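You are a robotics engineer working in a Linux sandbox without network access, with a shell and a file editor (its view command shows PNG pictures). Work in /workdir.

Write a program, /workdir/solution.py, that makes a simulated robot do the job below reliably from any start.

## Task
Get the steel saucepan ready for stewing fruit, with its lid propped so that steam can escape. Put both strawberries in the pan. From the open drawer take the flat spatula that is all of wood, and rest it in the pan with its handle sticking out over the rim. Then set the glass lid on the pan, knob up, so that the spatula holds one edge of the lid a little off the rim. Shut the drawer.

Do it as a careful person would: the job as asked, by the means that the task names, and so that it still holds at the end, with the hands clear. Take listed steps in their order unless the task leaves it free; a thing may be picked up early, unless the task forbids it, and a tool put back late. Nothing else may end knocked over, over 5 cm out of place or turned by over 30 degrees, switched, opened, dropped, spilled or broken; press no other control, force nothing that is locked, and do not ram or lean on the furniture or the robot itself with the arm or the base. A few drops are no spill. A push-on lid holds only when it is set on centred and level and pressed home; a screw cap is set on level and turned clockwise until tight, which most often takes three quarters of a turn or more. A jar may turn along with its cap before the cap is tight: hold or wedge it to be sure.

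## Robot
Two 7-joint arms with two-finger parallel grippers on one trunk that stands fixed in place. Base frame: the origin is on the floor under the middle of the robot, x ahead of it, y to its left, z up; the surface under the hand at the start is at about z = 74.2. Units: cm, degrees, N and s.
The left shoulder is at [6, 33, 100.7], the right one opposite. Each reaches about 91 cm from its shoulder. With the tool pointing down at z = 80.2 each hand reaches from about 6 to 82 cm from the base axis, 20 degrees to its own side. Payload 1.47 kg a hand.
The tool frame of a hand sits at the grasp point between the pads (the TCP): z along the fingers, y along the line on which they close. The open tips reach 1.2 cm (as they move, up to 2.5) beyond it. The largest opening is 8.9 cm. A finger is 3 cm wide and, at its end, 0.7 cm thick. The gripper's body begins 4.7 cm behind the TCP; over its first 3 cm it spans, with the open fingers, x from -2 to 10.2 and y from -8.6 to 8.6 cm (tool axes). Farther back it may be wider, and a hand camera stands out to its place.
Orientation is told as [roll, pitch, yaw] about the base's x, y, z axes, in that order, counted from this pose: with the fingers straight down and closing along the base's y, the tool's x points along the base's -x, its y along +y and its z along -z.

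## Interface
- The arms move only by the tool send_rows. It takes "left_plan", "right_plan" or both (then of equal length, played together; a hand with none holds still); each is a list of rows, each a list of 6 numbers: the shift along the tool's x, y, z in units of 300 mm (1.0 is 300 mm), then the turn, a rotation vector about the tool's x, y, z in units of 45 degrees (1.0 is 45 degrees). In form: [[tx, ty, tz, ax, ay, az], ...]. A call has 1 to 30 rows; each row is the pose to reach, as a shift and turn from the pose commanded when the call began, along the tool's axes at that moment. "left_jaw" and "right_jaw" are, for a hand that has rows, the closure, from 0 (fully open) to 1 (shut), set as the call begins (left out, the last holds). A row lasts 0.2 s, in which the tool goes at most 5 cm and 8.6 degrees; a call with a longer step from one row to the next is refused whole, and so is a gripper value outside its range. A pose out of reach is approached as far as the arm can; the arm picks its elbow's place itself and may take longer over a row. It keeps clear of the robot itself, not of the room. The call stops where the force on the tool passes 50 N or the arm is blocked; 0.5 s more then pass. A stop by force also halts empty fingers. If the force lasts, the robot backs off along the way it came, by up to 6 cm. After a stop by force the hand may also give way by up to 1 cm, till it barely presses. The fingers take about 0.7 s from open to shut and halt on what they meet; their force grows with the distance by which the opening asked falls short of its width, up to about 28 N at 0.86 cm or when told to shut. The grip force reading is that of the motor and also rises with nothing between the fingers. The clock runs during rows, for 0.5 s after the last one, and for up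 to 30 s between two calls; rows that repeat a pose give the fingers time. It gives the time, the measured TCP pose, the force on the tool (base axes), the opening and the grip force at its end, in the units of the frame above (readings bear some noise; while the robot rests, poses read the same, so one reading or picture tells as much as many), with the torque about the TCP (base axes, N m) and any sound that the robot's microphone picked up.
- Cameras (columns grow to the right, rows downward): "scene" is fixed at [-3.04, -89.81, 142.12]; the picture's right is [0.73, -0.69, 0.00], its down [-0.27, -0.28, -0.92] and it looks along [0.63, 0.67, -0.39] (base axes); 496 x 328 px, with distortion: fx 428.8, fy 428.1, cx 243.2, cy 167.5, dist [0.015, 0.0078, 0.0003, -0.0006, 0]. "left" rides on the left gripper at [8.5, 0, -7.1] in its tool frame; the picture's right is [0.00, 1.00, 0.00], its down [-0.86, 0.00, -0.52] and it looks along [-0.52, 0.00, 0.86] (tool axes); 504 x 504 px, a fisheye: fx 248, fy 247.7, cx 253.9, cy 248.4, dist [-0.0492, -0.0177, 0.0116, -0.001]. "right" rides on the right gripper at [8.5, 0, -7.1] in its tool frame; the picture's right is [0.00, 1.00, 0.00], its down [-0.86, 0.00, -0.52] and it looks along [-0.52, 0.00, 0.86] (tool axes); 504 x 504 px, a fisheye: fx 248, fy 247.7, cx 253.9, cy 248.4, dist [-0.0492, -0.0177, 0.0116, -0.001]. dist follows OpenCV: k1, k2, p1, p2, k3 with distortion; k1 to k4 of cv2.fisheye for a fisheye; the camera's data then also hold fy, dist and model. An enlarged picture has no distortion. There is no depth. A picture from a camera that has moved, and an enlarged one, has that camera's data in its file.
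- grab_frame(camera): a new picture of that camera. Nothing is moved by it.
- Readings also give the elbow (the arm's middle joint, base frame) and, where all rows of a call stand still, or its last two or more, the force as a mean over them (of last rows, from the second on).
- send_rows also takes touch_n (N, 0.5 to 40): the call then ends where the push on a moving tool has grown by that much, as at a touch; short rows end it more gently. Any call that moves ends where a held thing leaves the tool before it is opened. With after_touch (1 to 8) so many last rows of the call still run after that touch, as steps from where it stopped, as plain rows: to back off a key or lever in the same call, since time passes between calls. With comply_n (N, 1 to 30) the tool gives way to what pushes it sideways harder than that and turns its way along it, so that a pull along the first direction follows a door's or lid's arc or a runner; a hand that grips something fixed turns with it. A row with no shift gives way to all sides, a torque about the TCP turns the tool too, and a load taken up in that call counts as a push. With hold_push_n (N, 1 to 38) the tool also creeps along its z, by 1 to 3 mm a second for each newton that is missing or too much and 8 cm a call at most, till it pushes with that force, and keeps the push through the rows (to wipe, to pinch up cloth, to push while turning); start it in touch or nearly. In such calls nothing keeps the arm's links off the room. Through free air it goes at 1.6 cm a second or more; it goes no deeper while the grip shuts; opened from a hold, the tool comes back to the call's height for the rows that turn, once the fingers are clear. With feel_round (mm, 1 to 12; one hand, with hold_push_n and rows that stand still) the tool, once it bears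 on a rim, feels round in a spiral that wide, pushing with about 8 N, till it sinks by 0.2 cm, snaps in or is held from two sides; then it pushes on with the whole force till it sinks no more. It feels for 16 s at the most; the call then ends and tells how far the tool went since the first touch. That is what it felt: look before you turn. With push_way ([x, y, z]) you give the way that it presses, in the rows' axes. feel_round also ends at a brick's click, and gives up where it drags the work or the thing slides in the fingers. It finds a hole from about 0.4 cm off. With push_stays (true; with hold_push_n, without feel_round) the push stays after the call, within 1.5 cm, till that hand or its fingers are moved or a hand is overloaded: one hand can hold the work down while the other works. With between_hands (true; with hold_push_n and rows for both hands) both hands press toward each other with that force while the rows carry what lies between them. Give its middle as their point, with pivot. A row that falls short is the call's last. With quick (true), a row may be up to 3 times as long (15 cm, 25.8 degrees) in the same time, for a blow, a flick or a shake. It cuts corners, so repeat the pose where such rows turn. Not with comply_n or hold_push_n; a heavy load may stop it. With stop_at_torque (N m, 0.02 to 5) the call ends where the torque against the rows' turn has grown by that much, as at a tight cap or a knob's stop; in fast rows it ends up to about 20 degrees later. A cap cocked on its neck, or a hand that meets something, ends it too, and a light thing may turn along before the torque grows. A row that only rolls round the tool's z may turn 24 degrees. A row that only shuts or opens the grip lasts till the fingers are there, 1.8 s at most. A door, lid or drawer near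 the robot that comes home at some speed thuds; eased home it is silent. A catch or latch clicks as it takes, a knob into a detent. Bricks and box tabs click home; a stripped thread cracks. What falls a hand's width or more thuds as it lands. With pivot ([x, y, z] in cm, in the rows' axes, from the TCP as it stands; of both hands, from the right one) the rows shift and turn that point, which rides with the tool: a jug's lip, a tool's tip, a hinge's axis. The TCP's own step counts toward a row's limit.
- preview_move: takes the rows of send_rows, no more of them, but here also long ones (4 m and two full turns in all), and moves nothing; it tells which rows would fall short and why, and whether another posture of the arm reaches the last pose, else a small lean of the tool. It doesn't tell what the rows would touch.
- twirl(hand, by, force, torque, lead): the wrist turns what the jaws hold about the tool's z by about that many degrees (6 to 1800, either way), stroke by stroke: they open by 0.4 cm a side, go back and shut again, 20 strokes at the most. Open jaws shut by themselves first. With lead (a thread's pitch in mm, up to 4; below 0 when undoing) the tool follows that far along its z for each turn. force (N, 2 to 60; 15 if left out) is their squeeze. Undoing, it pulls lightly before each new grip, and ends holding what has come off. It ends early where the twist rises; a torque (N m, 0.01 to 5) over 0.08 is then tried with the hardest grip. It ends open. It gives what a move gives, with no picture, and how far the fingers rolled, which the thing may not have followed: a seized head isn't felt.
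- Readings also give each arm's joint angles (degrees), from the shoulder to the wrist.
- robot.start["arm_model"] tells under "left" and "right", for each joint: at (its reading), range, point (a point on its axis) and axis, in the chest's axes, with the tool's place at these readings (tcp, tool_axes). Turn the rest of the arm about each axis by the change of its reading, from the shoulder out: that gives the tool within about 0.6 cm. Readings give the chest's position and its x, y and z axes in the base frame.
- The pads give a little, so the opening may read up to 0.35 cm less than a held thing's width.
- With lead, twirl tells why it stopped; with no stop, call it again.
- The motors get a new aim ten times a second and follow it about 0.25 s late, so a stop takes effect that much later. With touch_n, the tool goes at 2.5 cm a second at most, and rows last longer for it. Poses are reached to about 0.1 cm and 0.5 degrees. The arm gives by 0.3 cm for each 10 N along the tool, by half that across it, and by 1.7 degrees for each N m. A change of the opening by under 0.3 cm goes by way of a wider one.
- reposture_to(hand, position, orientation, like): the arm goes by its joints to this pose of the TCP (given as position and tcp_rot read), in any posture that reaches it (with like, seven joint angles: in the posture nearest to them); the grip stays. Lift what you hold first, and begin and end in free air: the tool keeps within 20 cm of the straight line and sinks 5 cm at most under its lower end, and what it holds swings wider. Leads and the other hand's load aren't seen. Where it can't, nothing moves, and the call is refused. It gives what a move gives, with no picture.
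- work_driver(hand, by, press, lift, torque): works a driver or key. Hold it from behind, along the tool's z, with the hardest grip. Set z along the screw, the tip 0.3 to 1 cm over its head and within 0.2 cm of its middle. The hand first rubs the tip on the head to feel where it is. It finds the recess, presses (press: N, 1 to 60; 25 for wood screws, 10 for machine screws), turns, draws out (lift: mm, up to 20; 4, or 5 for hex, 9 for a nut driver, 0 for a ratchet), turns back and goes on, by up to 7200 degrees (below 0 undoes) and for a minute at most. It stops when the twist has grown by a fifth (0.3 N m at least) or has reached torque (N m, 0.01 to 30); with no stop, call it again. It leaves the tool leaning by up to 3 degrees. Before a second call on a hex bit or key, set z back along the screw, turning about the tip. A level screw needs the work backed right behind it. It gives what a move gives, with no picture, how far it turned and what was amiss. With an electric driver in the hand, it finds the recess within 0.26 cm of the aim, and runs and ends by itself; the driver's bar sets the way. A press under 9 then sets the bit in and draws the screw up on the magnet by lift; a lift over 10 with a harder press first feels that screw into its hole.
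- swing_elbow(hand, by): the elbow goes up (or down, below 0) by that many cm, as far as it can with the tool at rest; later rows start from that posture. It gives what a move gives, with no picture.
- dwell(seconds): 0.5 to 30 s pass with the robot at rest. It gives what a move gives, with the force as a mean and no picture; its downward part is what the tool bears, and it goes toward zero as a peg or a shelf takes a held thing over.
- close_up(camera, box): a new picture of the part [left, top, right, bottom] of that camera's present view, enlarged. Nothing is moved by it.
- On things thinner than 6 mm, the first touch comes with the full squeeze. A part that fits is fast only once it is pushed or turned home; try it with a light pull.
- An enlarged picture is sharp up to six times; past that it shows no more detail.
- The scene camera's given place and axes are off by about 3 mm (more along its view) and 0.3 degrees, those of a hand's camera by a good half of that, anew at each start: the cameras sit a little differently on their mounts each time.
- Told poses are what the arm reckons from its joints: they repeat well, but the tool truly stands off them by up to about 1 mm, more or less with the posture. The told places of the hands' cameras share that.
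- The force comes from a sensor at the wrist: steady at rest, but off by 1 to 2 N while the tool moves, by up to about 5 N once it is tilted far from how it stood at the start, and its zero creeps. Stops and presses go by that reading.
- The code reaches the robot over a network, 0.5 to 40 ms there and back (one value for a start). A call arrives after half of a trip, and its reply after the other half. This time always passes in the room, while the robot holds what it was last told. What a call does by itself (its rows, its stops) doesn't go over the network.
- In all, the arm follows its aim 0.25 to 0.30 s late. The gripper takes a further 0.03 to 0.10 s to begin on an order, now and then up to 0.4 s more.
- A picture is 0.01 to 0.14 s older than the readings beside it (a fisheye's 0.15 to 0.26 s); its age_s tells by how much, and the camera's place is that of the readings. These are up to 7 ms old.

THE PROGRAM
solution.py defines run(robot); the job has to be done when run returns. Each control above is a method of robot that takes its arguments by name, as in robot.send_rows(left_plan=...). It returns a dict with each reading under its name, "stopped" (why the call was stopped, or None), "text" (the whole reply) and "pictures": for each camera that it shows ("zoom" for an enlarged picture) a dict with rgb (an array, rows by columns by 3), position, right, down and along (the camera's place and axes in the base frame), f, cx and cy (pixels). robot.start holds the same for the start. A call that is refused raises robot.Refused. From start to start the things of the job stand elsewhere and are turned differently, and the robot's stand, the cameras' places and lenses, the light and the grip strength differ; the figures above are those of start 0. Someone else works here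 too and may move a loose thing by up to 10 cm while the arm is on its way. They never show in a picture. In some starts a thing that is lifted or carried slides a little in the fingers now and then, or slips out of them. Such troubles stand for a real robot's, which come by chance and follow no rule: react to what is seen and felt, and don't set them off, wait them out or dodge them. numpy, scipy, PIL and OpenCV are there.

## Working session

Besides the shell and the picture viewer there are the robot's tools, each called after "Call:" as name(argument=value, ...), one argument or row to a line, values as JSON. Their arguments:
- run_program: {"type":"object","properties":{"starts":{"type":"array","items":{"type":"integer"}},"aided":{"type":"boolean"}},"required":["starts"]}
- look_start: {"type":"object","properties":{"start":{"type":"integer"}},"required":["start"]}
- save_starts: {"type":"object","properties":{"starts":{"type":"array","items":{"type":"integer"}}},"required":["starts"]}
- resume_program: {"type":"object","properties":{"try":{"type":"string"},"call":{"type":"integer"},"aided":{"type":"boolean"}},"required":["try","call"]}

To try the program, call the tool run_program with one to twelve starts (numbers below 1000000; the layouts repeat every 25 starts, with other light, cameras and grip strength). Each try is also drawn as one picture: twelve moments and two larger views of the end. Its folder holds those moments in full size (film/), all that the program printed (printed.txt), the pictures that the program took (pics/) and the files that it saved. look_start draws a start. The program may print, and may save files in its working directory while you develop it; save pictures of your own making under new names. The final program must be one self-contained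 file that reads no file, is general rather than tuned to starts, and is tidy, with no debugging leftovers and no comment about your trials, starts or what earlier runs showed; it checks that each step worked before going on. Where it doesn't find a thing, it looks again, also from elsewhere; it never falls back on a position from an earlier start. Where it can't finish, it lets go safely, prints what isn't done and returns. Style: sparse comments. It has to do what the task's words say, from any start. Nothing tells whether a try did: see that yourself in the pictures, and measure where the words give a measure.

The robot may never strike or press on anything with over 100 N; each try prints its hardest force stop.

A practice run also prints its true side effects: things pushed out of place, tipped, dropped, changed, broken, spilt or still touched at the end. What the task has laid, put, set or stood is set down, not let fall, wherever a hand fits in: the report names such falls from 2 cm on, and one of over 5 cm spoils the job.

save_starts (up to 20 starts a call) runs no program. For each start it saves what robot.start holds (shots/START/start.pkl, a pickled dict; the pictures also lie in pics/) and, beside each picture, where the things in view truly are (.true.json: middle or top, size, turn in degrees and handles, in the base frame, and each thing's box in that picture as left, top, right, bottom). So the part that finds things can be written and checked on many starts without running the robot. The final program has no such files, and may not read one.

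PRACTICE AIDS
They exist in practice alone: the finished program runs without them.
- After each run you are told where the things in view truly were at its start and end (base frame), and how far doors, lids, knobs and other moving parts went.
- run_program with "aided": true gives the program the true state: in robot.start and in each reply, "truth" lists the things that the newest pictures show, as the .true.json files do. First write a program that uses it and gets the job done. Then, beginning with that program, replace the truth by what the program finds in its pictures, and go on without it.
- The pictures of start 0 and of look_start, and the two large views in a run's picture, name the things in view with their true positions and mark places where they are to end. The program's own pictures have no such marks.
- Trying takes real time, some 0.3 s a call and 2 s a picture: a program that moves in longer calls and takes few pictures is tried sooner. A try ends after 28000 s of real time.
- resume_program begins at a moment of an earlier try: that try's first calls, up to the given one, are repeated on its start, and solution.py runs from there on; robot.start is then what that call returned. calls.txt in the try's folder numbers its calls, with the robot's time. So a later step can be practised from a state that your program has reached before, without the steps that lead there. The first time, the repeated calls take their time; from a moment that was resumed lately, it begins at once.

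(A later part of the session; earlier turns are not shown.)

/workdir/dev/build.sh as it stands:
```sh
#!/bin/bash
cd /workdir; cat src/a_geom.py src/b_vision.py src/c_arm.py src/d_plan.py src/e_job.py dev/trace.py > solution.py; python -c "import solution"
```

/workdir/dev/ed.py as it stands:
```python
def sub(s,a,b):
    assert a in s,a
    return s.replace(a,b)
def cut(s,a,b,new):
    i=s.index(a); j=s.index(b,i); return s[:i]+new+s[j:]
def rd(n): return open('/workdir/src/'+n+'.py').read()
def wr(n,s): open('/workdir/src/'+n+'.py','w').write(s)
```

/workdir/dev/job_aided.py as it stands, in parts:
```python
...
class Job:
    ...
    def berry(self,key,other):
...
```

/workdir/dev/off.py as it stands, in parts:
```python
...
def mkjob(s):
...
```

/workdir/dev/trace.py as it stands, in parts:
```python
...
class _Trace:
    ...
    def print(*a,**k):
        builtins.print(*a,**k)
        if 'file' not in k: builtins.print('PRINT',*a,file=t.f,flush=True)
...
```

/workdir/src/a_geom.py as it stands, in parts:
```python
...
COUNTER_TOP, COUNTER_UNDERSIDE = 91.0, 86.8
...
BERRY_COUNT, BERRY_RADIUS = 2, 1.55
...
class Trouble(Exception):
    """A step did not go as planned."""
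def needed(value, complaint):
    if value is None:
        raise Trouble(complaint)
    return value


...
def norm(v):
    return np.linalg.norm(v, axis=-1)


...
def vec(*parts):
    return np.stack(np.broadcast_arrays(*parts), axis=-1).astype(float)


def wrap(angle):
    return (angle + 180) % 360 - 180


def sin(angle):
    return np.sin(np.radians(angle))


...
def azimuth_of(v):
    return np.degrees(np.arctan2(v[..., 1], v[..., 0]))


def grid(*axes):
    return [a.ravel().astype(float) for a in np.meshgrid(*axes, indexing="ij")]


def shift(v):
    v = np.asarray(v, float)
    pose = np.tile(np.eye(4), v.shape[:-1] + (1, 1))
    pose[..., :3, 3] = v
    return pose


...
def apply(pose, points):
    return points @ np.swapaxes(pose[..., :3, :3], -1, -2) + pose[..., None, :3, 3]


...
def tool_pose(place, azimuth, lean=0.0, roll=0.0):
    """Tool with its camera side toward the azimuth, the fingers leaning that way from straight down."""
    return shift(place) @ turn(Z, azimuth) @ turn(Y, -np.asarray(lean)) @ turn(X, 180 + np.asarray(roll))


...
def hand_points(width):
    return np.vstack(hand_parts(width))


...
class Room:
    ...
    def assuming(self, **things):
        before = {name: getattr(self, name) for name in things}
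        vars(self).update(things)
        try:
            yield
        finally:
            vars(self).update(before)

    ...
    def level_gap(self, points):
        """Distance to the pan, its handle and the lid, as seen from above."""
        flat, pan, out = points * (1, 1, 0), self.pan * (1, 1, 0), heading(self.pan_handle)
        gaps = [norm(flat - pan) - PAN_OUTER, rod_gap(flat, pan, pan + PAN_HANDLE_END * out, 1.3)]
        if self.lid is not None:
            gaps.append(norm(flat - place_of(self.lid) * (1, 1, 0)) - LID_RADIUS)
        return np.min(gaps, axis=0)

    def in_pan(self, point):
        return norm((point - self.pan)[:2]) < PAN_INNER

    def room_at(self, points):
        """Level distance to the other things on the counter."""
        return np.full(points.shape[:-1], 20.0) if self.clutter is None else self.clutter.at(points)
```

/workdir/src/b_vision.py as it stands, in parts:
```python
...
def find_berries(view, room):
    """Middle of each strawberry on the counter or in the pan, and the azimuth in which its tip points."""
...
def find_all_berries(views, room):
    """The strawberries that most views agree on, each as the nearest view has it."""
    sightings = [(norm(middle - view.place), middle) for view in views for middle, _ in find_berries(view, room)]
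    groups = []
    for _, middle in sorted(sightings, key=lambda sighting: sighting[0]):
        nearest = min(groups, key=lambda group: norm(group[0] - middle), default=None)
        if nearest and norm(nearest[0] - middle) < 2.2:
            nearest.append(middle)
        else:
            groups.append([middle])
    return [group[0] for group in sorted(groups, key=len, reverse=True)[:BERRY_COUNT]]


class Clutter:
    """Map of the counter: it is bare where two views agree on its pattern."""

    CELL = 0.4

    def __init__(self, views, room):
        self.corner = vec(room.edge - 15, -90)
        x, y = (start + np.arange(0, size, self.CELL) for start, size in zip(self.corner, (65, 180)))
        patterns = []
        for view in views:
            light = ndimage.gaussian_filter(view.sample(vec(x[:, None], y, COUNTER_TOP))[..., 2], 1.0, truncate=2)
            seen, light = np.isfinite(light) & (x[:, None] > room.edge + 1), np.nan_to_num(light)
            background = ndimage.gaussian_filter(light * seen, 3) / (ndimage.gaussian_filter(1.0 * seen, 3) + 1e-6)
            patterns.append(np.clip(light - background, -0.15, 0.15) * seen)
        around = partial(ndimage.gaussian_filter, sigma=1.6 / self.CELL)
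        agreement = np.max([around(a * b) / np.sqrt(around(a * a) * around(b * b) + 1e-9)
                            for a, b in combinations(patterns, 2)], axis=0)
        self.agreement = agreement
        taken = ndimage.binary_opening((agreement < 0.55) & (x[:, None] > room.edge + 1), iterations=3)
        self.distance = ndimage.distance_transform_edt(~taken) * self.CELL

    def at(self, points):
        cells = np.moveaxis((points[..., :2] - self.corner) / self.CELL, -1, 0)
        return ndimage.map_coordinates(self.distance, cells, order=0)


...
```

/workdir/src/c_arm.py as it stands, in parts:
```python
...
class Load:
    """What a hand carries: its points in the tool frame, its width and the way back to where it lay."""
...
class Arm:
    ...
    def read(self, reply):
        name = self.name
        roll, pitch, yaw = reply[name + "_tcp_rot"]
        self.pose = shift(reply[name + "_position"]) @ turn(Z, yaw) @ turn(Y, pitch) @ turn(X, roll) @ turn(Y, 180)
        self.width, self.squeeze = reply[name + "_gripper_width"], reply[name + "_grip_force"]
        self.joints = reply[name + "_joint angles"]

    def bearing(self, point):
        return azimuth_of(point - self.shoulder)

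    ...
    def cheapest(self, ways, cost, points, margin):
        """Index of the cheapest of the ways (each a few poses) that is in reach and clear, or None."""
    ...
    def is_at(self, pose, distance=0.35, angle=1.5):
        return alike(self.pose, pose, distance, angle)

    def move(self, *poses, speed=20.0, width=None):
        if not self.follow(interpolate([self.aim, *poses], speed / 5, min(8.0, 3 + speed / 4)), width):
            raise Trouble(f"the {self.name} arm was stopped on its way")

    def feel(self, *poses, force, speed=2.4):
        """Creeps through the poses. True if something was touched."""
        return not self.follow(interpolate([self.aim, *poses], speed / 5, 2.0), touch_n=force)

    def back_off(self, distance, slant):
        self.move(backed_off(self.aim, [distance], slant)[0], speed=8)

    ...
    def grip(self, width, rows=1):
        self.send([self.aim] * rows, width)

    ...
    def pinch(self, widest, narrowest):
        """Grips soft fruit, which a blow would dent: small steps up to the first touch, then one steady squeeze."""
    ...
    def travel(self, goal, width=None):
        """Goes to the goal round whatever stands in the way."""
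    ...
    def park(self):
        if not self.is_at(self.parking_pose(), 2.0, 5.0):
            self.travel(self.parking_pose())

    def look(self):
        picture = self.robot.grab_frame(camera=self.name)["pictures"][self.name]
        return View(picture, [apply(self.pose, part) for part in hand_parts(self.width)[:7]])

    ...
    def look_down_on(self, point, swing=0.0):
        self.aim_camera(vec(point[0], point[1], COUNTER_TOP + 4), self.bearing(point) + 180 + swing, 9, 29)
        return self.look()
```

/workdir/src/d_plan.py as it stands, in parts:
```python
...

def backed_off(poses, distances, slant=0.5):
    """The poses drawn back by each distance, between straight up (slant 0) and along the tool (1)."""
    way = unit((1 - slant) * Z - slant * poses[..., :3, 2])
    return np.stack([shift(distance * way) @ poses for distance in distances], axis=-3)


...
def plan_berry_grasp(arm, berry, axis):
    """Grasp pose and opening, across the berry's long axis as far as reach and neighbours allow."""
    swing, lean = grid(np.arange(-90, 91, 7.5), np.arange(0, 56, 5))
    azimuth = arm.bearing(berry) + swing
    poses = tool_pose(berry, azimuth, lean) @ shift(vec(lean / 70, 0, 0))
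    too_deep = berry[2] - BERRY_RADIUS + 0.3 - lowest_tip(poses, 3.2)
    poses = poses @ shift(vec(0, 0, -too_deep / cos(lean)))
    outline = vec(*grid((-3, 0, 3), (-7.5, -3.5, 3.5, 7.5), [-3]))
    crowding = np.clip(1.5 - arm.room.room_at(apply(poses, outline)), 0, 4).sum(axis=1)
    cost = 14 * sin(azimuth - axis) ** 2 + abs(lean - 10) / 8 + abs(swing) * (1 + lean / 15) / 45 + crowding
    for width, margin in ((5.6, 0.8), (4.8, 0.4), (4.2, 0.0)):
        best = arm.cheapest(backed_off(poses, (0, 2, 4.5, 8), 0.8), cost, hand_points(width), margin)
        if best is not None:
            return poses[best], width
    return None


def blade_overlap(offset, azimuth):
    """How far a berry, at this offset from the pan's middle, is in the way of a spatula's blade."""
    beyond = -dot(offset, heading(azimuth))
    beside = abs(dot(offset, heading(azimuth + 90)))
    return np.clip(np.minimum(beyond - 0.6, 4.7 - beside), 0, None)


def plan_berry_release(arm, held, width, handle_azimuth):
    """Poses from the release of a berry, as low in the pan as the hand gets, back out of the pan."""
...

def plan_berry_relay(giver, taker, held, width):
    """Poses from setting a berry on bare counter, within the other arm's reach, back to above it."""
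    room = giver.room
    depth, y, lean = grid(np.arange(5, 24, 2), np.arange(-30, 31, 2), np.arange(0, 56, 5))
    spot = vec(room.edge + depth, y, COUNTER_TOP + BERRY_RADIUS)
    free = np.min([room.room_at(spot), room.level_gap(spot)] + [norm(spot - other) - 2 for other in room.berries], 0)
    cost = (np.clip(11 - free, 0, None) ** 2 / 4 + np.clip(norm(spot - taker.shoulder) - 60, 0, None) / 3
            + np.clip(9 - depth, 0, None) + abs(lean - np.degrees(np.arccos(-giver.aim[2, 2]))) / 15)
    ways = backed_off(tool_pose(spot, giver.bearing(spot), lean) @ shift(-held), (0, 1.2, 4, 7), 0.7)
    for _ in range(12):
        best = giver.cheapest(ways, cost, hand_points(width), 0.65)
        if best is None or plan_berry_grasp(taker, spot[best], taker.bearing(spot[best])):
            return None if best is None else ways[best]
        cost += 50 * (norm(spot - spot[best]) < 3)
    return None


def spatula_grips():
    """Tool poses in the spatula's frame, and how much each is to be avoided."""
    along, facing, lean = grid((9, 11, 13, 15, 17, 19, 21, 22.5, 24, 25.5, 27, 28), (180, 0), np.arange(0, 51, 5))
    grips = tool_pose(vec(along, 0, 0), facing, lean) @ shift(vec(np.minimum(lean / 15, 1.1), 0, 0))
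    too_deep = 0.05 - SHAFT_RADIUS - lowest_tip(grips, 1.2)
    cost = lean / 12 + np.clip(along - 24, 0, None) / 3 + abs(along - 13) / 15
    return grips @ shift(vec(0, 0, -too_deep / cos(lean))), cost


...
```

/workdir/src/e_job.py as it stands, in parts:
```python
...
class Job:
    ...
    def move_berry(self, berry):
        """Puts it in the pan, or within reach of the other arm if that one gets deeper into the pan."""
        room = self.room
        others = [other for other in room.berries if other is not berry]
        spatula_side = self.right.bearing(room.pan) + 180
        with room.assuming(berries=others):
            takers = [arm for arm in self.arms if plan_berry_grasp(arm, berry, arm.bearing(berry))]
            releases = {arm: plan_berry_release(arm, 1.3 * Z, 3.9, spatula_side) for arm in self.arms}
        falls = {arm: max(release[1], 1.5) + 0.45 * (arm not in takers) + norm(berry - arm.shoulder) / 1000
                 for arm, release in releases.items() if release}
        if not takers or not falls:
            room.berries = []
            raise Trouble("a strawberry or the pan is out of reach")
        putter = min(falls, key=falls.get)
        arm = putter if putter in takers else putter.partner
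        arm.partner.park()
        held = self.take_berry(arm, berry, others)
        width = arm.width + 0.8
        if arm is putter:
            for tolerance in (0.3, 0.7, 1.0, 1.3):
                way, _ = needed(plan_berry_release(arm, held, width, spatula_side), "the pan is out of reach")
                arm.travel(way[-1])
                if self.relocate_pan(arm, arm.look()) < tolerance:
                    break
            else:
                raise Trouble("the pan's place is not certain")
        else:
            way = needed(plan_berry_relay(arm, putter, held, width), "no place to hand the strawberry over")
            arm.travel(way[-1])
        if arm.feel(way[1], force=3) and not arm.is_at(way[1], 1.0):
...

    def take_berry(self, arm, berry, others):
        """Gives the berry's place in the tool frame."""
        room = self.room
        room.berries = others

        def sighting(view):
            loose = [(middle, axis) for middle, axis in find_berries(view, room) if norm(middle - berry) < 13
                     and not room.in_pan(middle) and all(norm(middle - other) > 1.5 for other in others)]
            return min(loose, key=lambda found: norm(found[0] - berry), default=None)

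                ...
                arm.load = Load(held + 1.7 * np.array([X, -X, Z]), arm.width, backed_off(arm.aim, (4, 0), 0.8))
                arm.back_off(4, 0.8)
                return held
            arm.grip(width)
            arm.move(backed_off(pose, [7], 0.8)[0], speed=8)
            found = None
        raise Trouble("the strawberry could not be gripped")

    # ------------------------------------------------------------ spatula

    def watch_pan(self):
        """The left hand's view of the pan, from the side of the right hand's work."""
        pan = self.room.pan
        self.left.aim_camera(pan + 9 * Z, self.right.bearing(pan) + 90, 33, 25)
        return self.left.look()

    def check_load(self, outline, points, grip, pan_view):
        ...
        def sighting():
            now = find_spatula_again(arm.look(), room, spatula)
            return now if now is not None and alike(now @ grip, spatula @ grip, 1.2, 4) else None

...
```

View /workdir/v/a.png

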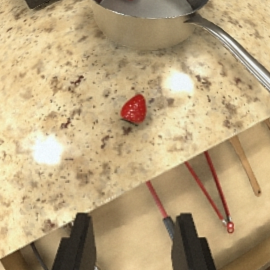

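```bash
cd /workdir; python - <<'E'
exec(open('/workdir/dev/ed.py').read())
s=rd('b_vision')
s=cut(s,"    sightings = [(norm(middle - view.place)","class Clutter",'''    sightings = [(middle, view) for view in views for middle, _ in find_berries(view, room)]
    berries = []
    for middle, view in sorted(sightings, key=lambda sighting: norm(sighting[0] - sighting[1].place)):
        same = [berry for berry in berries if norm(berry[0] - middle) < 3 and view not in berry[1]]
        if same:
            min(same, key=lambda berry: norm(berry[0] - middle))[1].append(view)
        else:
            berries.append((middle, [view]))
    return [middle for middle, _ in sorted(berries, key=lambda berry: -len(berry[1]))[:BERRY_COUNT]]


''')
wr('b_vision',s)
s=rd('d_plan')
s=sub(s,'''    """Grasp pose and opening, across the berry's long axis as far as reach and neighbours allow."""''',
'''    """Grasp pose, opening and cost. The pads close across the berry, or else end to end: aslant it pops out."""''')
s=sub(s,"    cost = 14 * sin(azimuth - axis) ** 2 + abs(lean - 10) / 8","    skew = np.interp(abs(wrap(2 * (azimuth - axis))) / 2, (0, 15, 28, 38, 70, 80, 90), (0, 1.5, 7, 60, 60, 25, 20))\n    cost = skew + abs(lean - 10) / 8")
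s=cut(s,"    for width, margin in ((5.6, 0.8)","def blade_overlap",'''    grasps = []
    for width, margin, squeezing_in in ((5.6, 0.8, 0), (4.8, 0.4, 8), (4.2, 0.0, 25)):
        best = arm.cheapest(backed_off(poses, (0, 2, 4.5, 8), 0.8), cost, hand_points(width), margin)
        if best is not None:
            grasps.append((poses[best], width, cost[best] + squeezing_in))
    return min(grasps, key=lambda grasp: grasp[2], default=(None, None, np.inf))


''')
wr('d_plan',s)
E
cat > dev/t3.py <<'E'
exec(open('/workdir/dev/off.py').read())
from multiprocessing import Pool
def f(s):
    j=mkjob(s); out=[]
    for k,t in sorted(j.T.items()):
        if 'straw' in k:
            b=vec(*t['centre'][:2],92.55); o=[]
            for arm in j.arms:
                p,w,c=plan_berry_grasp(arm,b,t['yaw'])
                o.append('-' if p is None else '%d/L%d/c%.0f'%(abs(wrap(2*(azimuth_of(p[:3,0])-t['yaw'])))/2,np.degrees(np.arccos(-p[2,2])),c))
            out.append('%s %s'%(np.int32(b[:2]),' '.join(o)))
    r=[plan_berry_release(a,1.3*Z,3.9,j.right.bearing(j.room.pan)+180) for a in j.arms]
    return s,*out,[x and float(x[1]) for x in r]
with Pool(2) as P:
    for r in P.map(f,range(25)): print(*r,sep=' | ')
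E
time python dev/t3.py 2>&1 | tail -30
```

```text
0 | [67 32] 4/L9/c0 - | [70 26] 2/L10/c3 21/L50/c18 | [0.0, 0.5]
1 | [52 62] 4/L10/c2 - | [57 30] 1/L9/c2 89/L35/c24 | [0.0, 0.0]
2 | [70 62] 19/L34/c11 - | [52 40] 1/L9/c3 87/L55/c30 | [0.0, 0.0]
3 | [75 46] 4/L20/c4 - | [69 35] 1/L9/c2 - | [0.0, 0.0]
4 | [59 59] 0/L9/c1 - | [75 27] 3/L9/c1 - | [0.0, 0.5]
5 | [67 22] 10/L9/c1 11/L45/c8 | [71 45] 0/L9/c2 - | [0.0, 1.4]
6 | [80 47] 22/L50/c15 - | [68 22] 1/L9/c2 89/L40/c25 | [1.0, 0.5]
7 | [72 54] 0/L15/c2 - | [75 60] 5/L20/c3 - | [0.0, 0.0]
8 | [51 45] 2/L9/c0 - | [57 61] 5/L9/c2 - | [0.0, 1.4]
9 | [72 34] 1/L10/c1 - | [65 11] 1/L9/c2 12/L39/c10 | [4.1, 0.0]
10 | [59 54] 1/L9/c3 - | [69 55] 13/L9/c3 - | [0.0, 3.0]
11 | [70 47] 5/L9/c1 - | [57 36] 4/L9/c2 7/L55/c6 | [0.0, 0.5]
12 | [76 30] 17/L9/c29 - | [75 36] 1/L10/c1 - | [0.0, 3.5]
13 | [60 43] 4/L9/c3 - | [88  9] 14/L55/c9 - | [None, 1.4]
14 | [76 48] 7/L15/c2 - | [78 39] 14/L20/c5 - | [0.0, 0.0]
15 | [78 47] 1/L20/c2 - | [64 59] 0/L10/c1 - | [0.0, 4.1]
16 | [74 36] 16/L20/c7 - | [70 15] 11/L15/c5 19/L39/c9 | [3.5, 3.5]
17 | [64 43] 1/L10/c1 - | [56 12] 1/L9/c1 2/L9/c1 | [0.0, 0.0]
18 | [83 49] 13/L34/c7 - | [63 18] 3/L9/c3 14/L30/c6 | [0.0, 0.0]
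19 | [74 45] 15/L19/c6 - | [55 39] 0/L9/c3 25/L55/c14 | [0.0, 0.5]
20 | [60 41] 3/L9/c3 - | [70 23] 2/L9/c1 32/L55/c39 | [0.0, 0.0]
21 | [82 17] 8/L29/c5 - | [85 41] 4/L30/c3 - | [4.1, 1.0]
22 | [74 47] 11/L29/c8 - | [51 28] 1/L9/c2 4/L24/c2 | [0.0, 0.0]
23 | [81 48] 16/L39/c10 - | [72 41] 0/L9/c1 - | [1.0, 0.0]
24 | [80 36] 11/L39/c10 - | [69 30] 2/L9/c1 - | [0.0, 1.0]
real	0m25.741s
user	0m47.459s
sys	0m1.732s
```

```bash
cd /workdir; python - <<'E'
exec(open('/workdir/dev/ed.py').read())
s=rd('d_plan')
s=cut(s,"def plan_berry_relay","def spatula_grips",'''def plan_berry_relay(giver, taker, held, width):
    """Poses from setting a berry on bare counter, where the other arm can grip it well, back to above it."""
    room = giver.room
    depth, y, lean, swing = grid(np.arange(5, 24, 2), np.arange(-30, 31, 2), np.arange(0, 56, 5), np.arange(-60, 61, 20))
    spot = vec(room.edge + depth, y, COUNTER_TOP + BERRY_RADIUS)
    azimuth = giver.bearing(spot) + swing
    free = np.min([room.room_at(spot), room.level_gap(spot)] + [norm(spot - other) - 2 for other in room.berries], 0)
    cost = (np.clip(11 - free, 0, None) ** 2 / 4 + np.clip(norm(spot - taker.shoulder) - 60, 0, None) / 3
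            + np.clip(9 - depth, 0, None) + abs(lean - np.degrees(np.arccos(-giver.aim[2, 2]))) / 15
            + abs(azimuth - taker.bearing(spot)) / 20 + abs(swing) / 40)
    ways = backed_off(tool_pose(spot, azimuth, lean) @ shift(-held), (0, 1.2, 4, 7), 0.7)
    for _ in range(12):
        best = giver.cheapest(ways, cost, hand_points(width), 0.65)
        if best is None or plan_berry_grasp(taker, spot[best], azimuth[best])[2] < 0.7 * POOR_GRIP:
            return None if best is None else ways[best]
        cost += 50 * (norm(spot - spot[best]) < 3) * (swing == swing[best])
    return None


''')
s=sub(s,"(0, 1.5, 7, 60, 60, 25, 20))","(0, 1.5, 7, 60, 60, 25, POOR_GRIP))")
s=sub(s,"def backed_off(","POOR_GRIP = 20\n\n\ndef backed_off(")
wr('d_plan',s)
s=rd('e_job')
s=cut(s,"        others = [other for other in room.berries if other is not berry]","        width = arm.width + 0.8",'''        others = [other for other in room.berries if other is not berry]
        arm = min(self.arms, key=lambda arm: norm(berry - arm.shoulder))
        arm.partner.park()
        view, room.berries = arm.look_down_on(berry), others
        berry, axis = needed(self.berry_near(view, berry), "the strawberry is gone")
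        spatula_side = self.right.bearing(room.pan) + 180
        grips = {arm: plan_berry_grasp(arm, berry, axis)[2] for arm in self.arms}
        takers = [arm for arm in self.arms if grips[arm] < max(POOR_GRIP, grips[arm.partner])]
        releases = {arm: plan_berry_release(arm, 1.3 * Z, 3.9, spatula_side) for arm in self.arms}
        falls = {arm: max(release[1], 1.5) + 0.45 * (arm not in takers) + norm(berry - arm.shoulder) / 1000
                 for arm, release in releases.items() if release}
        if not takers or not falls:
            raise Trouble("a strawberry or the pan is out of reach")
        putter = min(falls, key=falls.get)
        arm = putter if putter in takers else putter.partner
        with room.assuming(berries=others + [berry]):
            arm.partner.park()
        held = self.take_berry(arm, berry, axis)
''')
s=cut(s,"    def take_berry(","    # ------------------------------------------------------------ spatula",'''    def berry_near(self, view, spot):
        """Middle and axis of the loose berry that is nearest to the spot and not accounted for, or None."""
        loose = [(middle, axis) for middle, axis in find_berries(view, self.room)
                 if norm(middle - spot) < 13 and not self.room.in_pan(middle)
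                 and all(norm(middle - other) > 2 for other in self.room.berries)]
        return min(loose, key=lambda found: norm(found[0] - spot), default=None)

    def take_berry(self, arm, berry, axis):
        """Gives the berry's place in the tool frame."""
        room = self.room
        for tolerance in (15, 20, 30, 45, 90, 90):
            pose, width, _ = plan_berry_grasp(arm, berry, axis)
            hover = backed_off(needed(pose, "no grip on the strawberry"), [7], 0.8)[0]
            with room.assuming(berries=room.berries + [berry]):
                arm.travel(hover, width)
            found = self.berry_near(arm.look(), berry)
            if found and norm(found[0] - berry) < 1.2 and abs(sin(found[1] - axis)) <= sin(tolerance):
                berry, pose = found[0], shift(found[0] - berry) @ pose
                arm.feel(*backed_off(pose, (5, 0), 0.8), force=2.5)
                found = self.berry_near(arm.look(), berry)
                if found and norm(found[0] - berry) < 1.0 and arm.is_at(pose, 0.5) and arm.pinch(4.3, 2.2):
                    held = apply(inverse(arm.aim), berry[None])[0]
                    arm.load = Load(held + 1.7 * np.array([X, -X, Z]), arm.width, backed_off(arm.aim, (4, 0), 0.8))
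                    arm.back_off(4, 0.8)
                    return held
                arm.grip(width)
                arm.move(backed_off(pose, [7], 0.8)[0], speed=8)
                found = None
            berry, axis = found or needed(self.berry_near(arm.look_down_on(berry), berry), "the strawberry is gone")
        raise Trouble("the strawberry could not be gripped")

''')
wr('e_job',s)
E
dev/build.sh
```

```text
(no output)
```

Call:
run_program(
  starts=[9,10,13,14,15,16,17,18,21,22,23,24],
  aided=true,
)

```text
start 9: the program ran to its end; ended at 309 s after 210 calls; force stops 0; side effects: none; picture: runs/025_start9/film.png
truly, at the start (base frame, cm): strawberry middle [65.6, 11.5, 92.6], turned -71.0 degrees; saucepan middle [82.0, -0.9, 95.9], turned 86.0 degrees; strawberry middle [72.0, 34.7, 92.3], turned -158.0 degrees; wooden spatula middle [59.0, -22.0, 74.8], turned 0.0 degrees; centre top drawer middle [55.7, 4.3, 76.5], slid to 30.0 (shut 0.0, open 46.0); saucepan lid middle [78.5, -35.3, 93.9], turned 151.0 degrees
truly, at the end (base frame, cm): strawberry middle [83.9, -7.8, 92.6], turned -139.0 degrees; saucepan middle [82.0, -0.9, 95.9], turned 86.0 degrees; strawberry middle [80.4, -9.9, 92.8], turned -174.0 degrees; wooden spatula middle [76.6, -7.3, 99.0], turned -21.0 degrees; centre top drawer middle [85.7, 4.3, 76.5], slid to -0.0 (shut 0.0, open 46.0); saucepan lid middle [81.8, -9.1, 103.3], turned 171.0 degrees
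truly, parts that move: centre top drawer slides from 0 (shut) to 460 (open) mm: 300 at the start, -0 to 300 on the way, -0 at the end; portable cooktop heat dial turns from 210 (shut) to 0 (open) degrees: 210 at the start, 210 to 210 on the way, 210 at the end; kitchen scale tare button slides from 0 (shut) to 2 (open) mm: -0 at the start, -0 to -0 on the way, -0 at the end; blender speed dial turns from 0 (shut) to 120 (open) degrees: 0 at the start, 0 to 0 on the way, 0 at the end; middle drawer slides from 0 (shut) to 460 (open) mm: 0 at the start, 0 to 0 on the way, 0 at the end; wide top drawer slides from 0 (shut) to 460 (open) mm: 0 at the start, 0 to 0 on the way, 0 at the end; toaster cancel button slides from 0 (shut) to 2 (open) mm: -0 at the start, -0 to -0 on the way, -0 at the end; toaster browning dial turns from 0 (shut) to 250 (open) degrees: 100 at the start, 100 to 100 on the way, 100 at the end
Done.

start 10: the program ran to its end; ended at 276 s after 196 calls; force stops 0; side effects: none; picture: runs/025_start10/film.png
truly, at the start (base frame, cm): strawberry middle [69.6, 55.7, 92.6], turned 134.0 degrees; saucepan middle [67.5, 10.4, 95.9], turned -107.0 degrees; strawberry middle [59.6, 54.3, 92.3], turned -85.0 degrees; wooden spatula middle [49.0, -22.0, 74.8], turned 0.0 degrees; centre top drawer middle [45.7, 4.3, 76.5], slid to 30.0 (shut 0.0, open 46.0); saucepan lid middle [69.6, -29.2, 93.9], turned -73.0 degrees
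truly, at the end (base frame, cm): strawberry middle [73.0, 15.4, 92.6], turned 124.0 degrees; saucepan middle [67.5, 10.4, 95.9], turned -107.0 degrees; strawberry middle [69.3, 18.3, 92.8], turned 172.0 degrees; wooden spatula middle [66.0, 15.1, 99.0], turned 40.0 degrees; centre top drawer middle [75.7, 4.3, 76.5], slid to -0.0 (shut 0.0, open 46.0); saucepan lid middle [70.1, 18.8, 103.3], turned -40.0 degrees
truly, parts that move: centre top drawer slides from 0 (shut) to 460 (open) mm: 300 at the start, -0 to 300 on the way, -0 at the end; kitchen scale tare button slides from 0 (shut) to 2 (open) mm: -0 at the start, -0 to -0 on the way, -0 at the end; left top drawer slides from 0 (shut) to 460 (open) mm: 0 at the start, 0 to 0 on the way, 0 at the end; portable cooktop heat dial turns from 210 (shut) to 0 (open) degrees: 210 at the start, 210 to 210 on the way, 210 at the end; blender speed dial turns from 0 (shut) to 120 (open) degrees: 0 at the start, 0 to 0 on the way, 0 at the end; wide top drawer slides from 0 (shut) to 460 (open) mm: 0 at the start, 0 to 0 on the way, 0 at the end; toaster cancel button slides from 0 (shut) to 2 (open) mm: -0 at the start, -0 to -0 on the way, -0 at the end; toaster browning dial turns from 0 (shut) to 250 (open) degrees: 100 at the start, 100 to 100 on the way, 100 at the end
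rest_spatula: the right hand lost what it held
Done.

start 13: the program ran to its end; ended at 375 s after 261 calls; force stops 0; side effects: none; picture: runs/025_start13/film.png
truly, at the start (base frame, cm): strawberry middle [88.3, 9.3, 92.6], turned 127.0 degrees; saucepan middle [75.0, -12.6, 95.9], turned -165.0 degrees; strawberry middle [60.3, 43.9, 92.3], turned -82.0 degrees; wooden spatula middle [49.9, -30.3, 74.8], turned 5.0 degrees; centre top drawer middle [50.7, -0.7, 76.5], slid to 30.0 (shut 0.0, open 46.0); saucepan lid middle [68.0, -44.1, 93.9], turned -156.0 degrees
truly, at the end (base frame, cm): saucepan middle [75.0, -12.6, 95.9], turned -165.0 degrees; strawberry middle [88.3, -10.9, 92.8], turned 5.0 degrees; wooden spatula middle [79.2, -14.1, 99.1], turned 49.0 degrees; centre top drawer middle [80.7, -0.7, 76.5], slid to -0.0 (shut 0.0, open 46.0); saucepan lid middle [83.0, -10.1, 103.4], turned -129.0 degrees
truly, parts that move: centre top drawer slides from 0 (shut) to 460 (open) mm: 300 at the start, -0 to 300 on the way, -0 at the end; kitchen scale tare button slides from 0 (shut) to 2 (open) mm: -0 at the start, -0 to -0 on the way, -0 at the end; left top drawer slides from 0 (shut) to 460 (open) mm: 0 at the start, 0 to 0 on the way, 0 at the end; portable cooktop heat dial turns from 210 (shut) to 0 (open) degrees: 210 at the start, 210 to 210 on the way, 210 at the end; pepper mill head turns from 0 (shut) to 360 (open) degrees: 0 at the start, 0 to 0 on the way, 0 at the end; blender speed dial turns from 0 (shut) to 120 (open) degrees: 0 at the start, 0 to 0 on the way, 0 at the end; toaster cancel button slides from 0 (shut) to 2 (open) mm: -0 at the start, -0 to -0 on the way, -0 at the end; toaster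 browning dial turns from 0 (shut) to 250 (open) degrees: 100 at the start, 100 to 100 on the way, 100 at the end
Done.

start 14: the program ran to its end; ended at 225 s after 145 calls; force stops 0; side effects: none; picture: runs/025_start14/film.png
truly, at the start (base frame, cm): strawberry middle [78.3, 39.8, 92.6], turned -47.0 degrees; saucepan middle [72.5, -13.9, 95.9], turned -32.0 degrees; strawberry middle [76.3, 48.1, 92.3], turned -18.0 degrees; wooden spatula middle [50.6, -26.2, 74.8], turned -178.0 degrees; centre top drawer middle [50.7, -0.7, 76.5], slid to 30.0 (shut 0.0, open 46.0); saucepan lid middle [69.2, -52.7, 93.9], turned 3.0 degrees
truly, at the end (base frame, cm): strawberry middle [63.5, -7.5, 92.6], turned -34.0 degrees; saucepan middle [72.5, -13.9, 95.9], turned -32.0 degrees; strawberry middle [67.2, -10.6, 92.8], turned -66.0 degrees; wooden spatula middle [69.9, -6.9, 99.0], turned -149.0 degrees; centre top drawer middle [80.7, -0.7, 76.5], slid to -0.0 (shut 0.0, open 46.0); saucepan lid middle [65.5, -9.6, 103.4], turned 42.0 degrees
truly, parts that move: centre top drawer slides from 0 (shut) to 460 (open) mm: 300 at the start, -0 to 300 on the way, -0 at the end; kitchen scale tare button slides from 0 (shut) to 2 (open) mm: -0 at the start, -0 to -0 on the way, -0 at the end; blender speed dial turns from 0 (shut) to 120 (open) degrees: 0 at the start, 0 to 0 on the way, 0 at the end; portable cooktop heat dial turns from 210 (shut) to 0 (open) degrees: 210 at the start, 210 to 210 on the way, 210 at the end; dial turns from 0 (shut) to 355 (open) degrees: 0 at the start, 0 to 0 on the way, 0 at the end; toaster browning dial turns from 0 (shut) to 250 (open) degrees: 100 at the start, 100 to 100 on the way,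 100 at the end; wide top drawer slides from 0 (shut) to 460 (open) mm: 0 at the start, 0 to 0 on the way, 0 at the end
Done.

start 15: the program ran to its end; ended at 278 s after 184 calls; force stops 0; side effects: none; picture: runs/025_start15/film.png
truly, at the start (base frame, cm): strawberry middle [64.4, 59.8, 92.6], turned -118.0 degrees; saucepan middle [67.7, 21.1, 95.9], turned -79.0 degrees; strawberry middle [78.3, 47.3, 92.3], turned -152.0 degrees; wooden spatula middle [44.7, -21.3, 74.8], turned -174.0 degrees; centre top drawer middle [45.7, 9.3, 76.5], slid to 30.0 (shut 0.0, open 46.0); saucepan lid middle [68.5, -22.3, 93.9], turned -154.0 degrees
truly, at the end (base frame, cm): strawberry middle [65.7, 29.7, 92.6], turned 174.0 degrees; saucepan middle [67.7, 21.1, 95.9], turned -79.0 degrees; strawberry middle [68.7, 27.1, 92.8], turned 142.0 degrees; wooden spatula middle [62.9, 25.1, 99.0], turned 49.0 degrees; centre top drawer middle [75.7, 9.3, 76.5], slid to -0.0 (shut 0.0, open 46.0); saucepan lid middle [66.5, 29.4, 103.3], turned -118.0 degrees
truly, parts that move: centre top drawer slides from 0 (shut) to 460 (open) mm: 300 at the start, -0 to 300 on the way, -0 at the end; kitchen scale tare button slides from 0 (shut) to 2 (open) mm: -0 at the start, -0 to -0 on the way, -0 at the end; left top drawer slides from 0 (shut) to 460 (open) mm: 0 at the start, 0 to 0 on the way, 0 at the end; blender speed dial turns from 0 (shut) to 120 (open) degrees: 0 at the start, 0 to 0 on the way, 0 at the end; portable cooktop heat dial turns from 210 (shut) to 0 (open) degrees: 210 at the start, 210 to 210 on the way, 210 at the end; dial turns from 0 (shut) to 355 (open) degrees: 0 at the start, 0 to 0 on the way, 0 at the end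; wide top drawer slides from 0 (shut) to 460 (open) mm: 0 at the start, 0 to 0 on the way, 0 at the end; toaster lever slides from 0 (shut) to 76 (open) mm: -0 at the start, -0 to -0 on the way, -0 at the end
Done.

start 16: the program ran to its end; ended at 274 s after 179 calls; force stops 0; side effects: none; picture: runs/025_start16/film.png
truly, at the start (base frame, cm): strawberry middle [70.9, 15.8, 92.6], turned 86.0 degrees; saucepan middle [80.8, -8.3, 95.9], turned -97.0 degrees; strawberry middle [74.2, 36.3, 92.3], turned 87.0 degrees; wooden spatula middle [59.8, -30.7, 74.8], turned -5.0 degrees; centre top drawer middle [50.7, -0.7, 76.5], slid to 30.0 (shut 0.0, open 46.0); saucepan lid middle [67.8, -47.8, 93.9], turned 95.0 degrees
truly, at the end (base frame, cm): strawberry middle [81.9, 0.1, 92.6], turned 144.0 degrees; saucepan middle [80.8, -8.3, 95.9], turned -97.0 degrees; strawberry middle [84.4, -2.0, 92.8], turned 10.0 degrees; wooden spatula middle [78.5, -3.9, 99.0], turned 49.0 degrees; centre top drawer middle [80.7, -0.7, 76.5], slid to -0.0 (shut 0.0, open 46.0); saucepan lid middle [81.9, 0.4, 103.3], turned 133.0 degrees
truly, parts that move: centre top drawer slides from 0 (shut) to 460 (open) mm: 300 at the start, -0 to 300 on the way, -0 at the end; kitchen scale tare button slides from 0 (shut) to 2 (open) mm: -0 at the start, -0 to -0 on the way, -0 at the end; blender speed dial turns from 0 (shut) to 120 (open) degrees: 0 at the start, 0 to 0 on the way, 0 at the end; portable cooktop heat dial turns from 210 (shut) to 0 (open) degrees: 210 at the start, 210 to 210 on the way, 210 at the end; toaster cancel button slides from 0 (shut) to 2 (open) mm: -0 at the start, -0 to -0 on the way, -0 at the end; toaster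 browning dial turns from 0 (shut) to 250 (open) degrees: 100 at the start, 100 to 100 on the way, 100 at the end
Done.

start 17: the program ran to its end; ended at 227 s after 155 calls; force stops 0; side effects: none; picture: runs/025_start17/film.png
truly, at the start (base frame, cm): strawberry middle [56.4, 12.3, 92.6], turned -171.0 degrees; saucepan middle [68.7, -10.7, 95.9], turned 23.0 degrees; strawberry middle [64.9, 43.0, 92.3], turned 34.0 degrees; wooden spatula middle [47.3, -24.1, 74.8], turned -10.0 degrees; centre top drawer middle [45.7, 4.3, 76.5], slid to 30.0 (shut 0.0, open 46.0); saucepan lid middle [70.5, -51.5, 93.9], turned 106.0 degrees
truly, at the end (base frame, cm): strawberry middle [63.1, -15.8, 92.6], turned 150.0 degrees; saucepan middle [68.7, -10.7, 95.9], turned 23.0 degrees; strawberry middle [59.3, -13.1, 92.8], turned -32.0 degrees; wooden spatula middle [56.4, -16.2, 99.0], turned 30.0 degrees; centre top drawer middle [75.7, 4.3, 76.5], slid to -0.0 (shut 0.0, open 46.0); saucepan lid middle [61.2, -13.6, 103.3], turned 141.0 degrees
truly, parts that move: centre top drawer slides from 0 (shut) to 460 (open) mm: 300 at the start, -0 to 300 on the way, -0 at the end; portable cooktop heat dial turns from 210 (shut) to 0 (open) degrees: 210 at the start, 210 to 210 on the way, 210 at the end; kitchen scale tare button slides from 0 (shut) to 2 (open) mm: -0 at the start, -0 to -0 on the way, -0 at the end; blender speed dial turns from 0 (shut) to 120 (open) degrees: 0 at the start, 0 to 0 on the way, 0 at the end; toaster browning dial turns from 0 (shut) to 250 (open) degrees: 100 at the start, 100 to 100 on the way, 100 at the end; toaster lever slides from 0 (shut) to 76 (open) mm: -0 at the start, -0 to -0 on the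 way, -0 at the end; wide top drawer slides from 0 (shut) to 460 (open) mm: 0 at the start, 0 to 0 on the way, 0 at the end
Done.

start 18: the program ran to its end; ended at 239 s after 163 calls; force stops 0; side effects: none; picture: runs/025_start18/film.png
truly, at the start (base frame, cm): strawberry middle [63.1, 18.0, 92.6], turned -86.0 degrees; saucepan middle [66.0, -9.4, 95.9], turned 63.0 degrees; strawberry middle [83.6, 49.5, 92.3], turned -124.0 degrees; wooden spatula middle [43.0, -13.4, 74.8], turned -11.0 degrees; centre top drawer middle [45.7, 14.3, 76.5], slid to 30.0 (shut 0.0, open 46.0); saucepan lid middle [74.3, -52.6, 93.9], turned -145.0 degrees
truly, at the end (base frame, cm): strawberry middle [64.2, -20.4, 92.6], turned -48.0 degrees; saucepan middle [66.0, -9.4, 95.9], turned 63.0 degrees; strawberry middle [62.5, -17.1, 92.8], turned 145.0 degrees; wooden spatula middle [57.4, -18.5, 99.0], turned 19.0 degrees; centre top drawer middle [75.7, 14.3, 76.5], slid to -0.0 (shut 0.0, open 46.0); saucepan lid middle [62.4, -16.4, 103.3], turned -113.0 degrees
truly, parts that move: centre top drawer slides from 0 (shut) to 460 (open) mm: 300 at the start, -0 to 300 on the way, -0 at the end; portable cooktop heat dial turns from 210 (shut) to 0 (open) degrees: 210 at the start, 210 to 210 on the way, 210 at the end; toaster cancel button slides from 0 (shut) to 2 (open) mm: -0 at the start, -0 to -0 on the way, -0 at the end; kitchen scale tare button slides from 0 (shut) to 2 (open) mm: -0 at the start, -0 to -0 on the way, -0 at the end; blender speed dial turns from 0 (shut) to 120 (open) degrees: 0 at the start, 0 to 0 on the way, 0 at the end; dial turns from 0 (shut) to 355 (open) degrees: 0 at the start, 0 to 0 on the way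, 0 at the end; toaster browning dial turns from 0 (shut) to 250 (open) degrees: 100 at the start, 100 to 100 on the way, 100 at the end; wide top drawer slides from 0 (shut) to 460 (open) mm: 0 at the start, 0 to 0 on the way, 0 at the end
Done.

start 21: the program ran to its end; ended at 369 s after 251 calls; force stops 0; side effects: none; picture: runs/025_start21/film.png
truly, at the start (base frame, cm): strawberry middle [85.6, 41.3, 92.6], turned -162.0 degrees; saucepan middle [71.4, -13.0, 95.9], turned 175.0 degrees; strawberry middle [82.5, 17.3, 92.3], turned -50.0 degrees; wooden spatula middle [50.0, -37.3, 74.8], turned 4.0 degrees; centre top drawer middle [50.7, -10.7, 76.5], slid to 30.0 (shut 0.0, open 46.0); saucepan lid middle [69.1, -43.8, 93.9], turned 130.0 degrees
truly, at the end (base frame, cm): strawberry middle [84.4, -10.2, 92.9], turned -142.0 degrees; saucepan middle [71.4, -13.0, 95.9], turned 175.0 degrees; strawberry middle [81.0, -13.5, 92.8], turned 21.0 degrees; wooden spatula middle [74.9, -12.0, 99.0], turned -21.0 degrees; centre top drawer middle [80.7, -10.7, 76.5], slid to -0.0 (shut 0.0, open 46.0); saucepan lid middle [80.1, -13.6, 103.4], turned 154.0 degrees
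truly, parts that move: centre top drawer slides from 0 (shut) to 460 (open) mm: 300 at the start, -0 to 300 on the way, -0 at the end; kitchen scale tare button slides from 0 (shut) to 2 (open) mm: -0 at the start, -0 to -0 on the way, -0 at the end; blender speed dial turns from 0 (shut) to 120 (open) degrees: 0 at the start, 0 to 0 on the way, 0 at the end; dial turns from 0 (shut) to 355 (open) degrees: 0 at the start, 0 to 0 on the way, 0 at the end; portable cooktop heat dial turns from 210 (shut) to 0 (open) degrees: 210 at the start, 210 to 210 on the way, 210 at the end; middle drawer slides from 0 (shut) to 460 (open) mm: 0 at the start, 0 to 0 on the way, 0 at the end; left top drawer slides from 0 (shut) to 460 (open) mm: 0 at the start, 0 to 0 on the way, 0 at the end
Done.

start 22: the program ran to its end; ended at 225 s after 164 calls; force stops 0; side effects: none; picture: runs/025_start22/film.png
truly, at the start (base frame, cm): strawberry middle [51.8, 28.6, 92.6], turned 49.0 degrees; saucepan middle [57.0, -1.1, 95.9], turned -102.0 degrees; strawberry middle [74.5, 47.0, 92.3], turned -67.0 degrees; wooden spatula middle [44.0, -17.0, 74.8], turned 0.0 degrees; centre top drawer middle [40.7, 9.3, 76.5], slid to 30.0 (shut 0.0, open 46.0); saucepan lid middle [63.0, -42.7, 93.9], turned 117.0 degrees
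truly, at the end (base frame, cm): strawberry middle [57.0, 7.5, 92.6], turned -35.0 degrees; saucepan middle [57.0, -1.1, 95.9], turned -102.0 degrees; strawberry middle [60.6, 5.8, 92.8], turned -67.0 degrees; wooden spatula middle [54.9, 3.7, 99.0], turned 40.0 degrees; centre top drawer middle [70.7, 9.3, 76.5], slid to -0.0 (shut 0.0, open 46.0); saucepan lid middle [59.1, 7.3, 103.3], turned 162.0 degrees
truly, parts that move: centre top drawer slides from 0 (shut) to 460 (open) mm: 300 at the start, -0 to 300 on the way, -0 at the end; kitchen scale tare button slides from 0 (shut) to 2 (open) mm: -0 at the start, -0 to -0 on the way, -0 at the end; portable cooktop heat dial turns from 210 (shut) to 0 (open) degrees: 210 at the start, 210 to 210 on the way, 210 at the end; blender speed dial turns from 0 (shut) to 120 (open) degrees: 0 at the start, 0 to 0 on the way, 0 at the end; dial turns from 0 (shut) to 355 (open) degrees: 0 at the start, 0 to 0 on the way, 0 at the end; toaster browning dial turns from 0 (shut) to 250 (open) degrees: 100 at the start, 100 to 100 on the way, 100 at the end; toaster cancel button slides from 0 (shut) to 2 (open) mm: -0 at the start, -0 to -0 on the way, -0 at the end; wide top drawer slides from 0 (shut) to 460 (open) mm: 0 at the start, 0 to 0 on the way, 0 at the end
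Done.

start 23: the program ran to its end; ended at 426 s after 306 calls; force stops 0; side effects: none; picture: runs/025_start23/film.png
truly, at the start (base frame, cm): strawberry middle [72.9, 41.9, 92.6], turned -23.0 degrees; saucepan middle [72.6, -2.8, 95.9], turned 87.0 degrees; strawberry middle [81.1, 48.9, 92.3], turned -57.0 degrees; wooden spatula middle [58.6, -34.6, 74.8], turned -173.0 degrees; centre top drawer middle [55.7, -5.7, 76.5], slid to 30.0 (shut 0.0, open 46.0); saucepan lid middle [80.6, -54.4, 93.9], turned -78.0 degrees
truly, at the end (base frame, cm): saucepan middle [72.6, -2.8, 95.9], turned 87.0 degrees; strawberry middle [67.4, 25.0, 92.3], turned 6.0 degrees; wooden spatula middle [58.6, -34.6, 74.8], turned -173.0 degrees; centre top drawer middle [55.7, -5.7, 76.5], slid to 30.0 (shut 0.0, open 46.0); saucepan lid middle [80.6, -54.4, 93.9], turned -78.0 degrees
truly, parts that move: centre top drawer slides from 0 (shut) to 460 (open) mm: 300 at the start, 300 to 300 on the way, 300 at the end; kitchen scale tare button slides from 0 (shut) to 2 (open) mm: -0 at the start, -0 to -0 on the way, -0 at the end; left top drawer slides from 0 (shut) to 460 (open) mm: 0 at the start, 0 to 0 on the way, 0 at the end; portable cooktop heat dial turns from 210 (shut) to 0 (open) degrees: 210 at the start, 210 to 210 on the way, 210 at the end; blender speed dial turns from 0 (shut) to 120 (open) degrees: 0 at the start, 0 to 0 on the way, 0 at the end; dial turns from 0 (shut) to 355 (open) degrees: 0 at the start, 0 to 0 on the way, 0 at the end
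put_berries_in: no place to hand the strawberry over
put_berries_in: no place to hand the strawberry over
put_berries_in: no place to hand the strawberry over
put_berries_in: no place to hand the strawberry over
put_berries_in: no place to hand the strawberry over
Not done: both strawberries in the pan; spatula resting in the pan; lid propped on the spatula; drawer shut

start 24: the program ran to its end; ended at 376 s after 273 calls; force stops 0; side effects: none; picture: runs/025_start24/film.png
truly, at the start (base frame, cm): strawberry middle [69.1, 30.5, 92.6], turned -20.0 degrees; saucepan middle [67.3, 3.3, 95.9], turned -148.0 degrees; strawberry middle [80.5, 36.2, 92.3], turned 74.0 degrees; wooden spatula middle [49.5, -15.1, 74.8], turned -5.0 degrees; centre top drawer middle [45.7, 14.3, 76.5], slid to 30.0 (shut 0.0, open 46.0); saucepan lid middle [66.3, -47.9, 93.9], turned -94.0 degrees
truly, at the end (base frame, cm): strawberry middle [74.0, 8.5, 92.6], turned -3.0 degrees; saucepan middle [67.5, 3.5, 95.9], turned -145.0 degrees; strawberry middle [76.6, 5.5, 92.8], turned -21.0 degrees; wooden spatula middle [71.6, 4.0, 99.0], turned 60.0 degrees; centre top drawer middle [75.7, 14.3, 76.5], slid to -0.0 (shut 0.0, open 46.0); saucepan lid middle [74.4, 9.0, 103.4], turned -52.0 degrees
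truly, parts that move: centre top drawer slides from 0 (shut) to 460 (open) mm: 300 at the start, -0 to 300 on the way, -0 at the end; portable cooktop heat dial turns from 210 (shut) to 0 (open) degrees: 210 at the start, 210 to 210 on the way, 210 at the end; blender speed dial turns from 0 (shut) to 120 (open) degrees: 0 at the start, 0 to 0 on the way, 0 at the end; kitchen scale tare button slides from 0 (shut) to 2 (open) mm: -0 at the start, -0 to -0 on the way, -0 at the end; pepper mill head turns from 0 (shut) to 360 (open) degrees: 0 at the start, 0 to 0 on the way, 0 at the end; wide top drawer slides from 0 (shut) to 460 (open) mm: 0 at the start, 0 to 0 on the way, 0 at the end; toaster cancel button slides from 0 (shut) to 2 (open) mm: -0 at the start, -0 to -0 on the way, -0 at the end; toaster browning dial turns from 0 (shut) to 250 (open) degrees: 100 at the start, 100 to 100 on the way, 100 at the end
rest_spatula: the right hand lost what it held
prop_lid: the right hand lost what it held
prop_lid: the lid does not lie as it should
Done.
```

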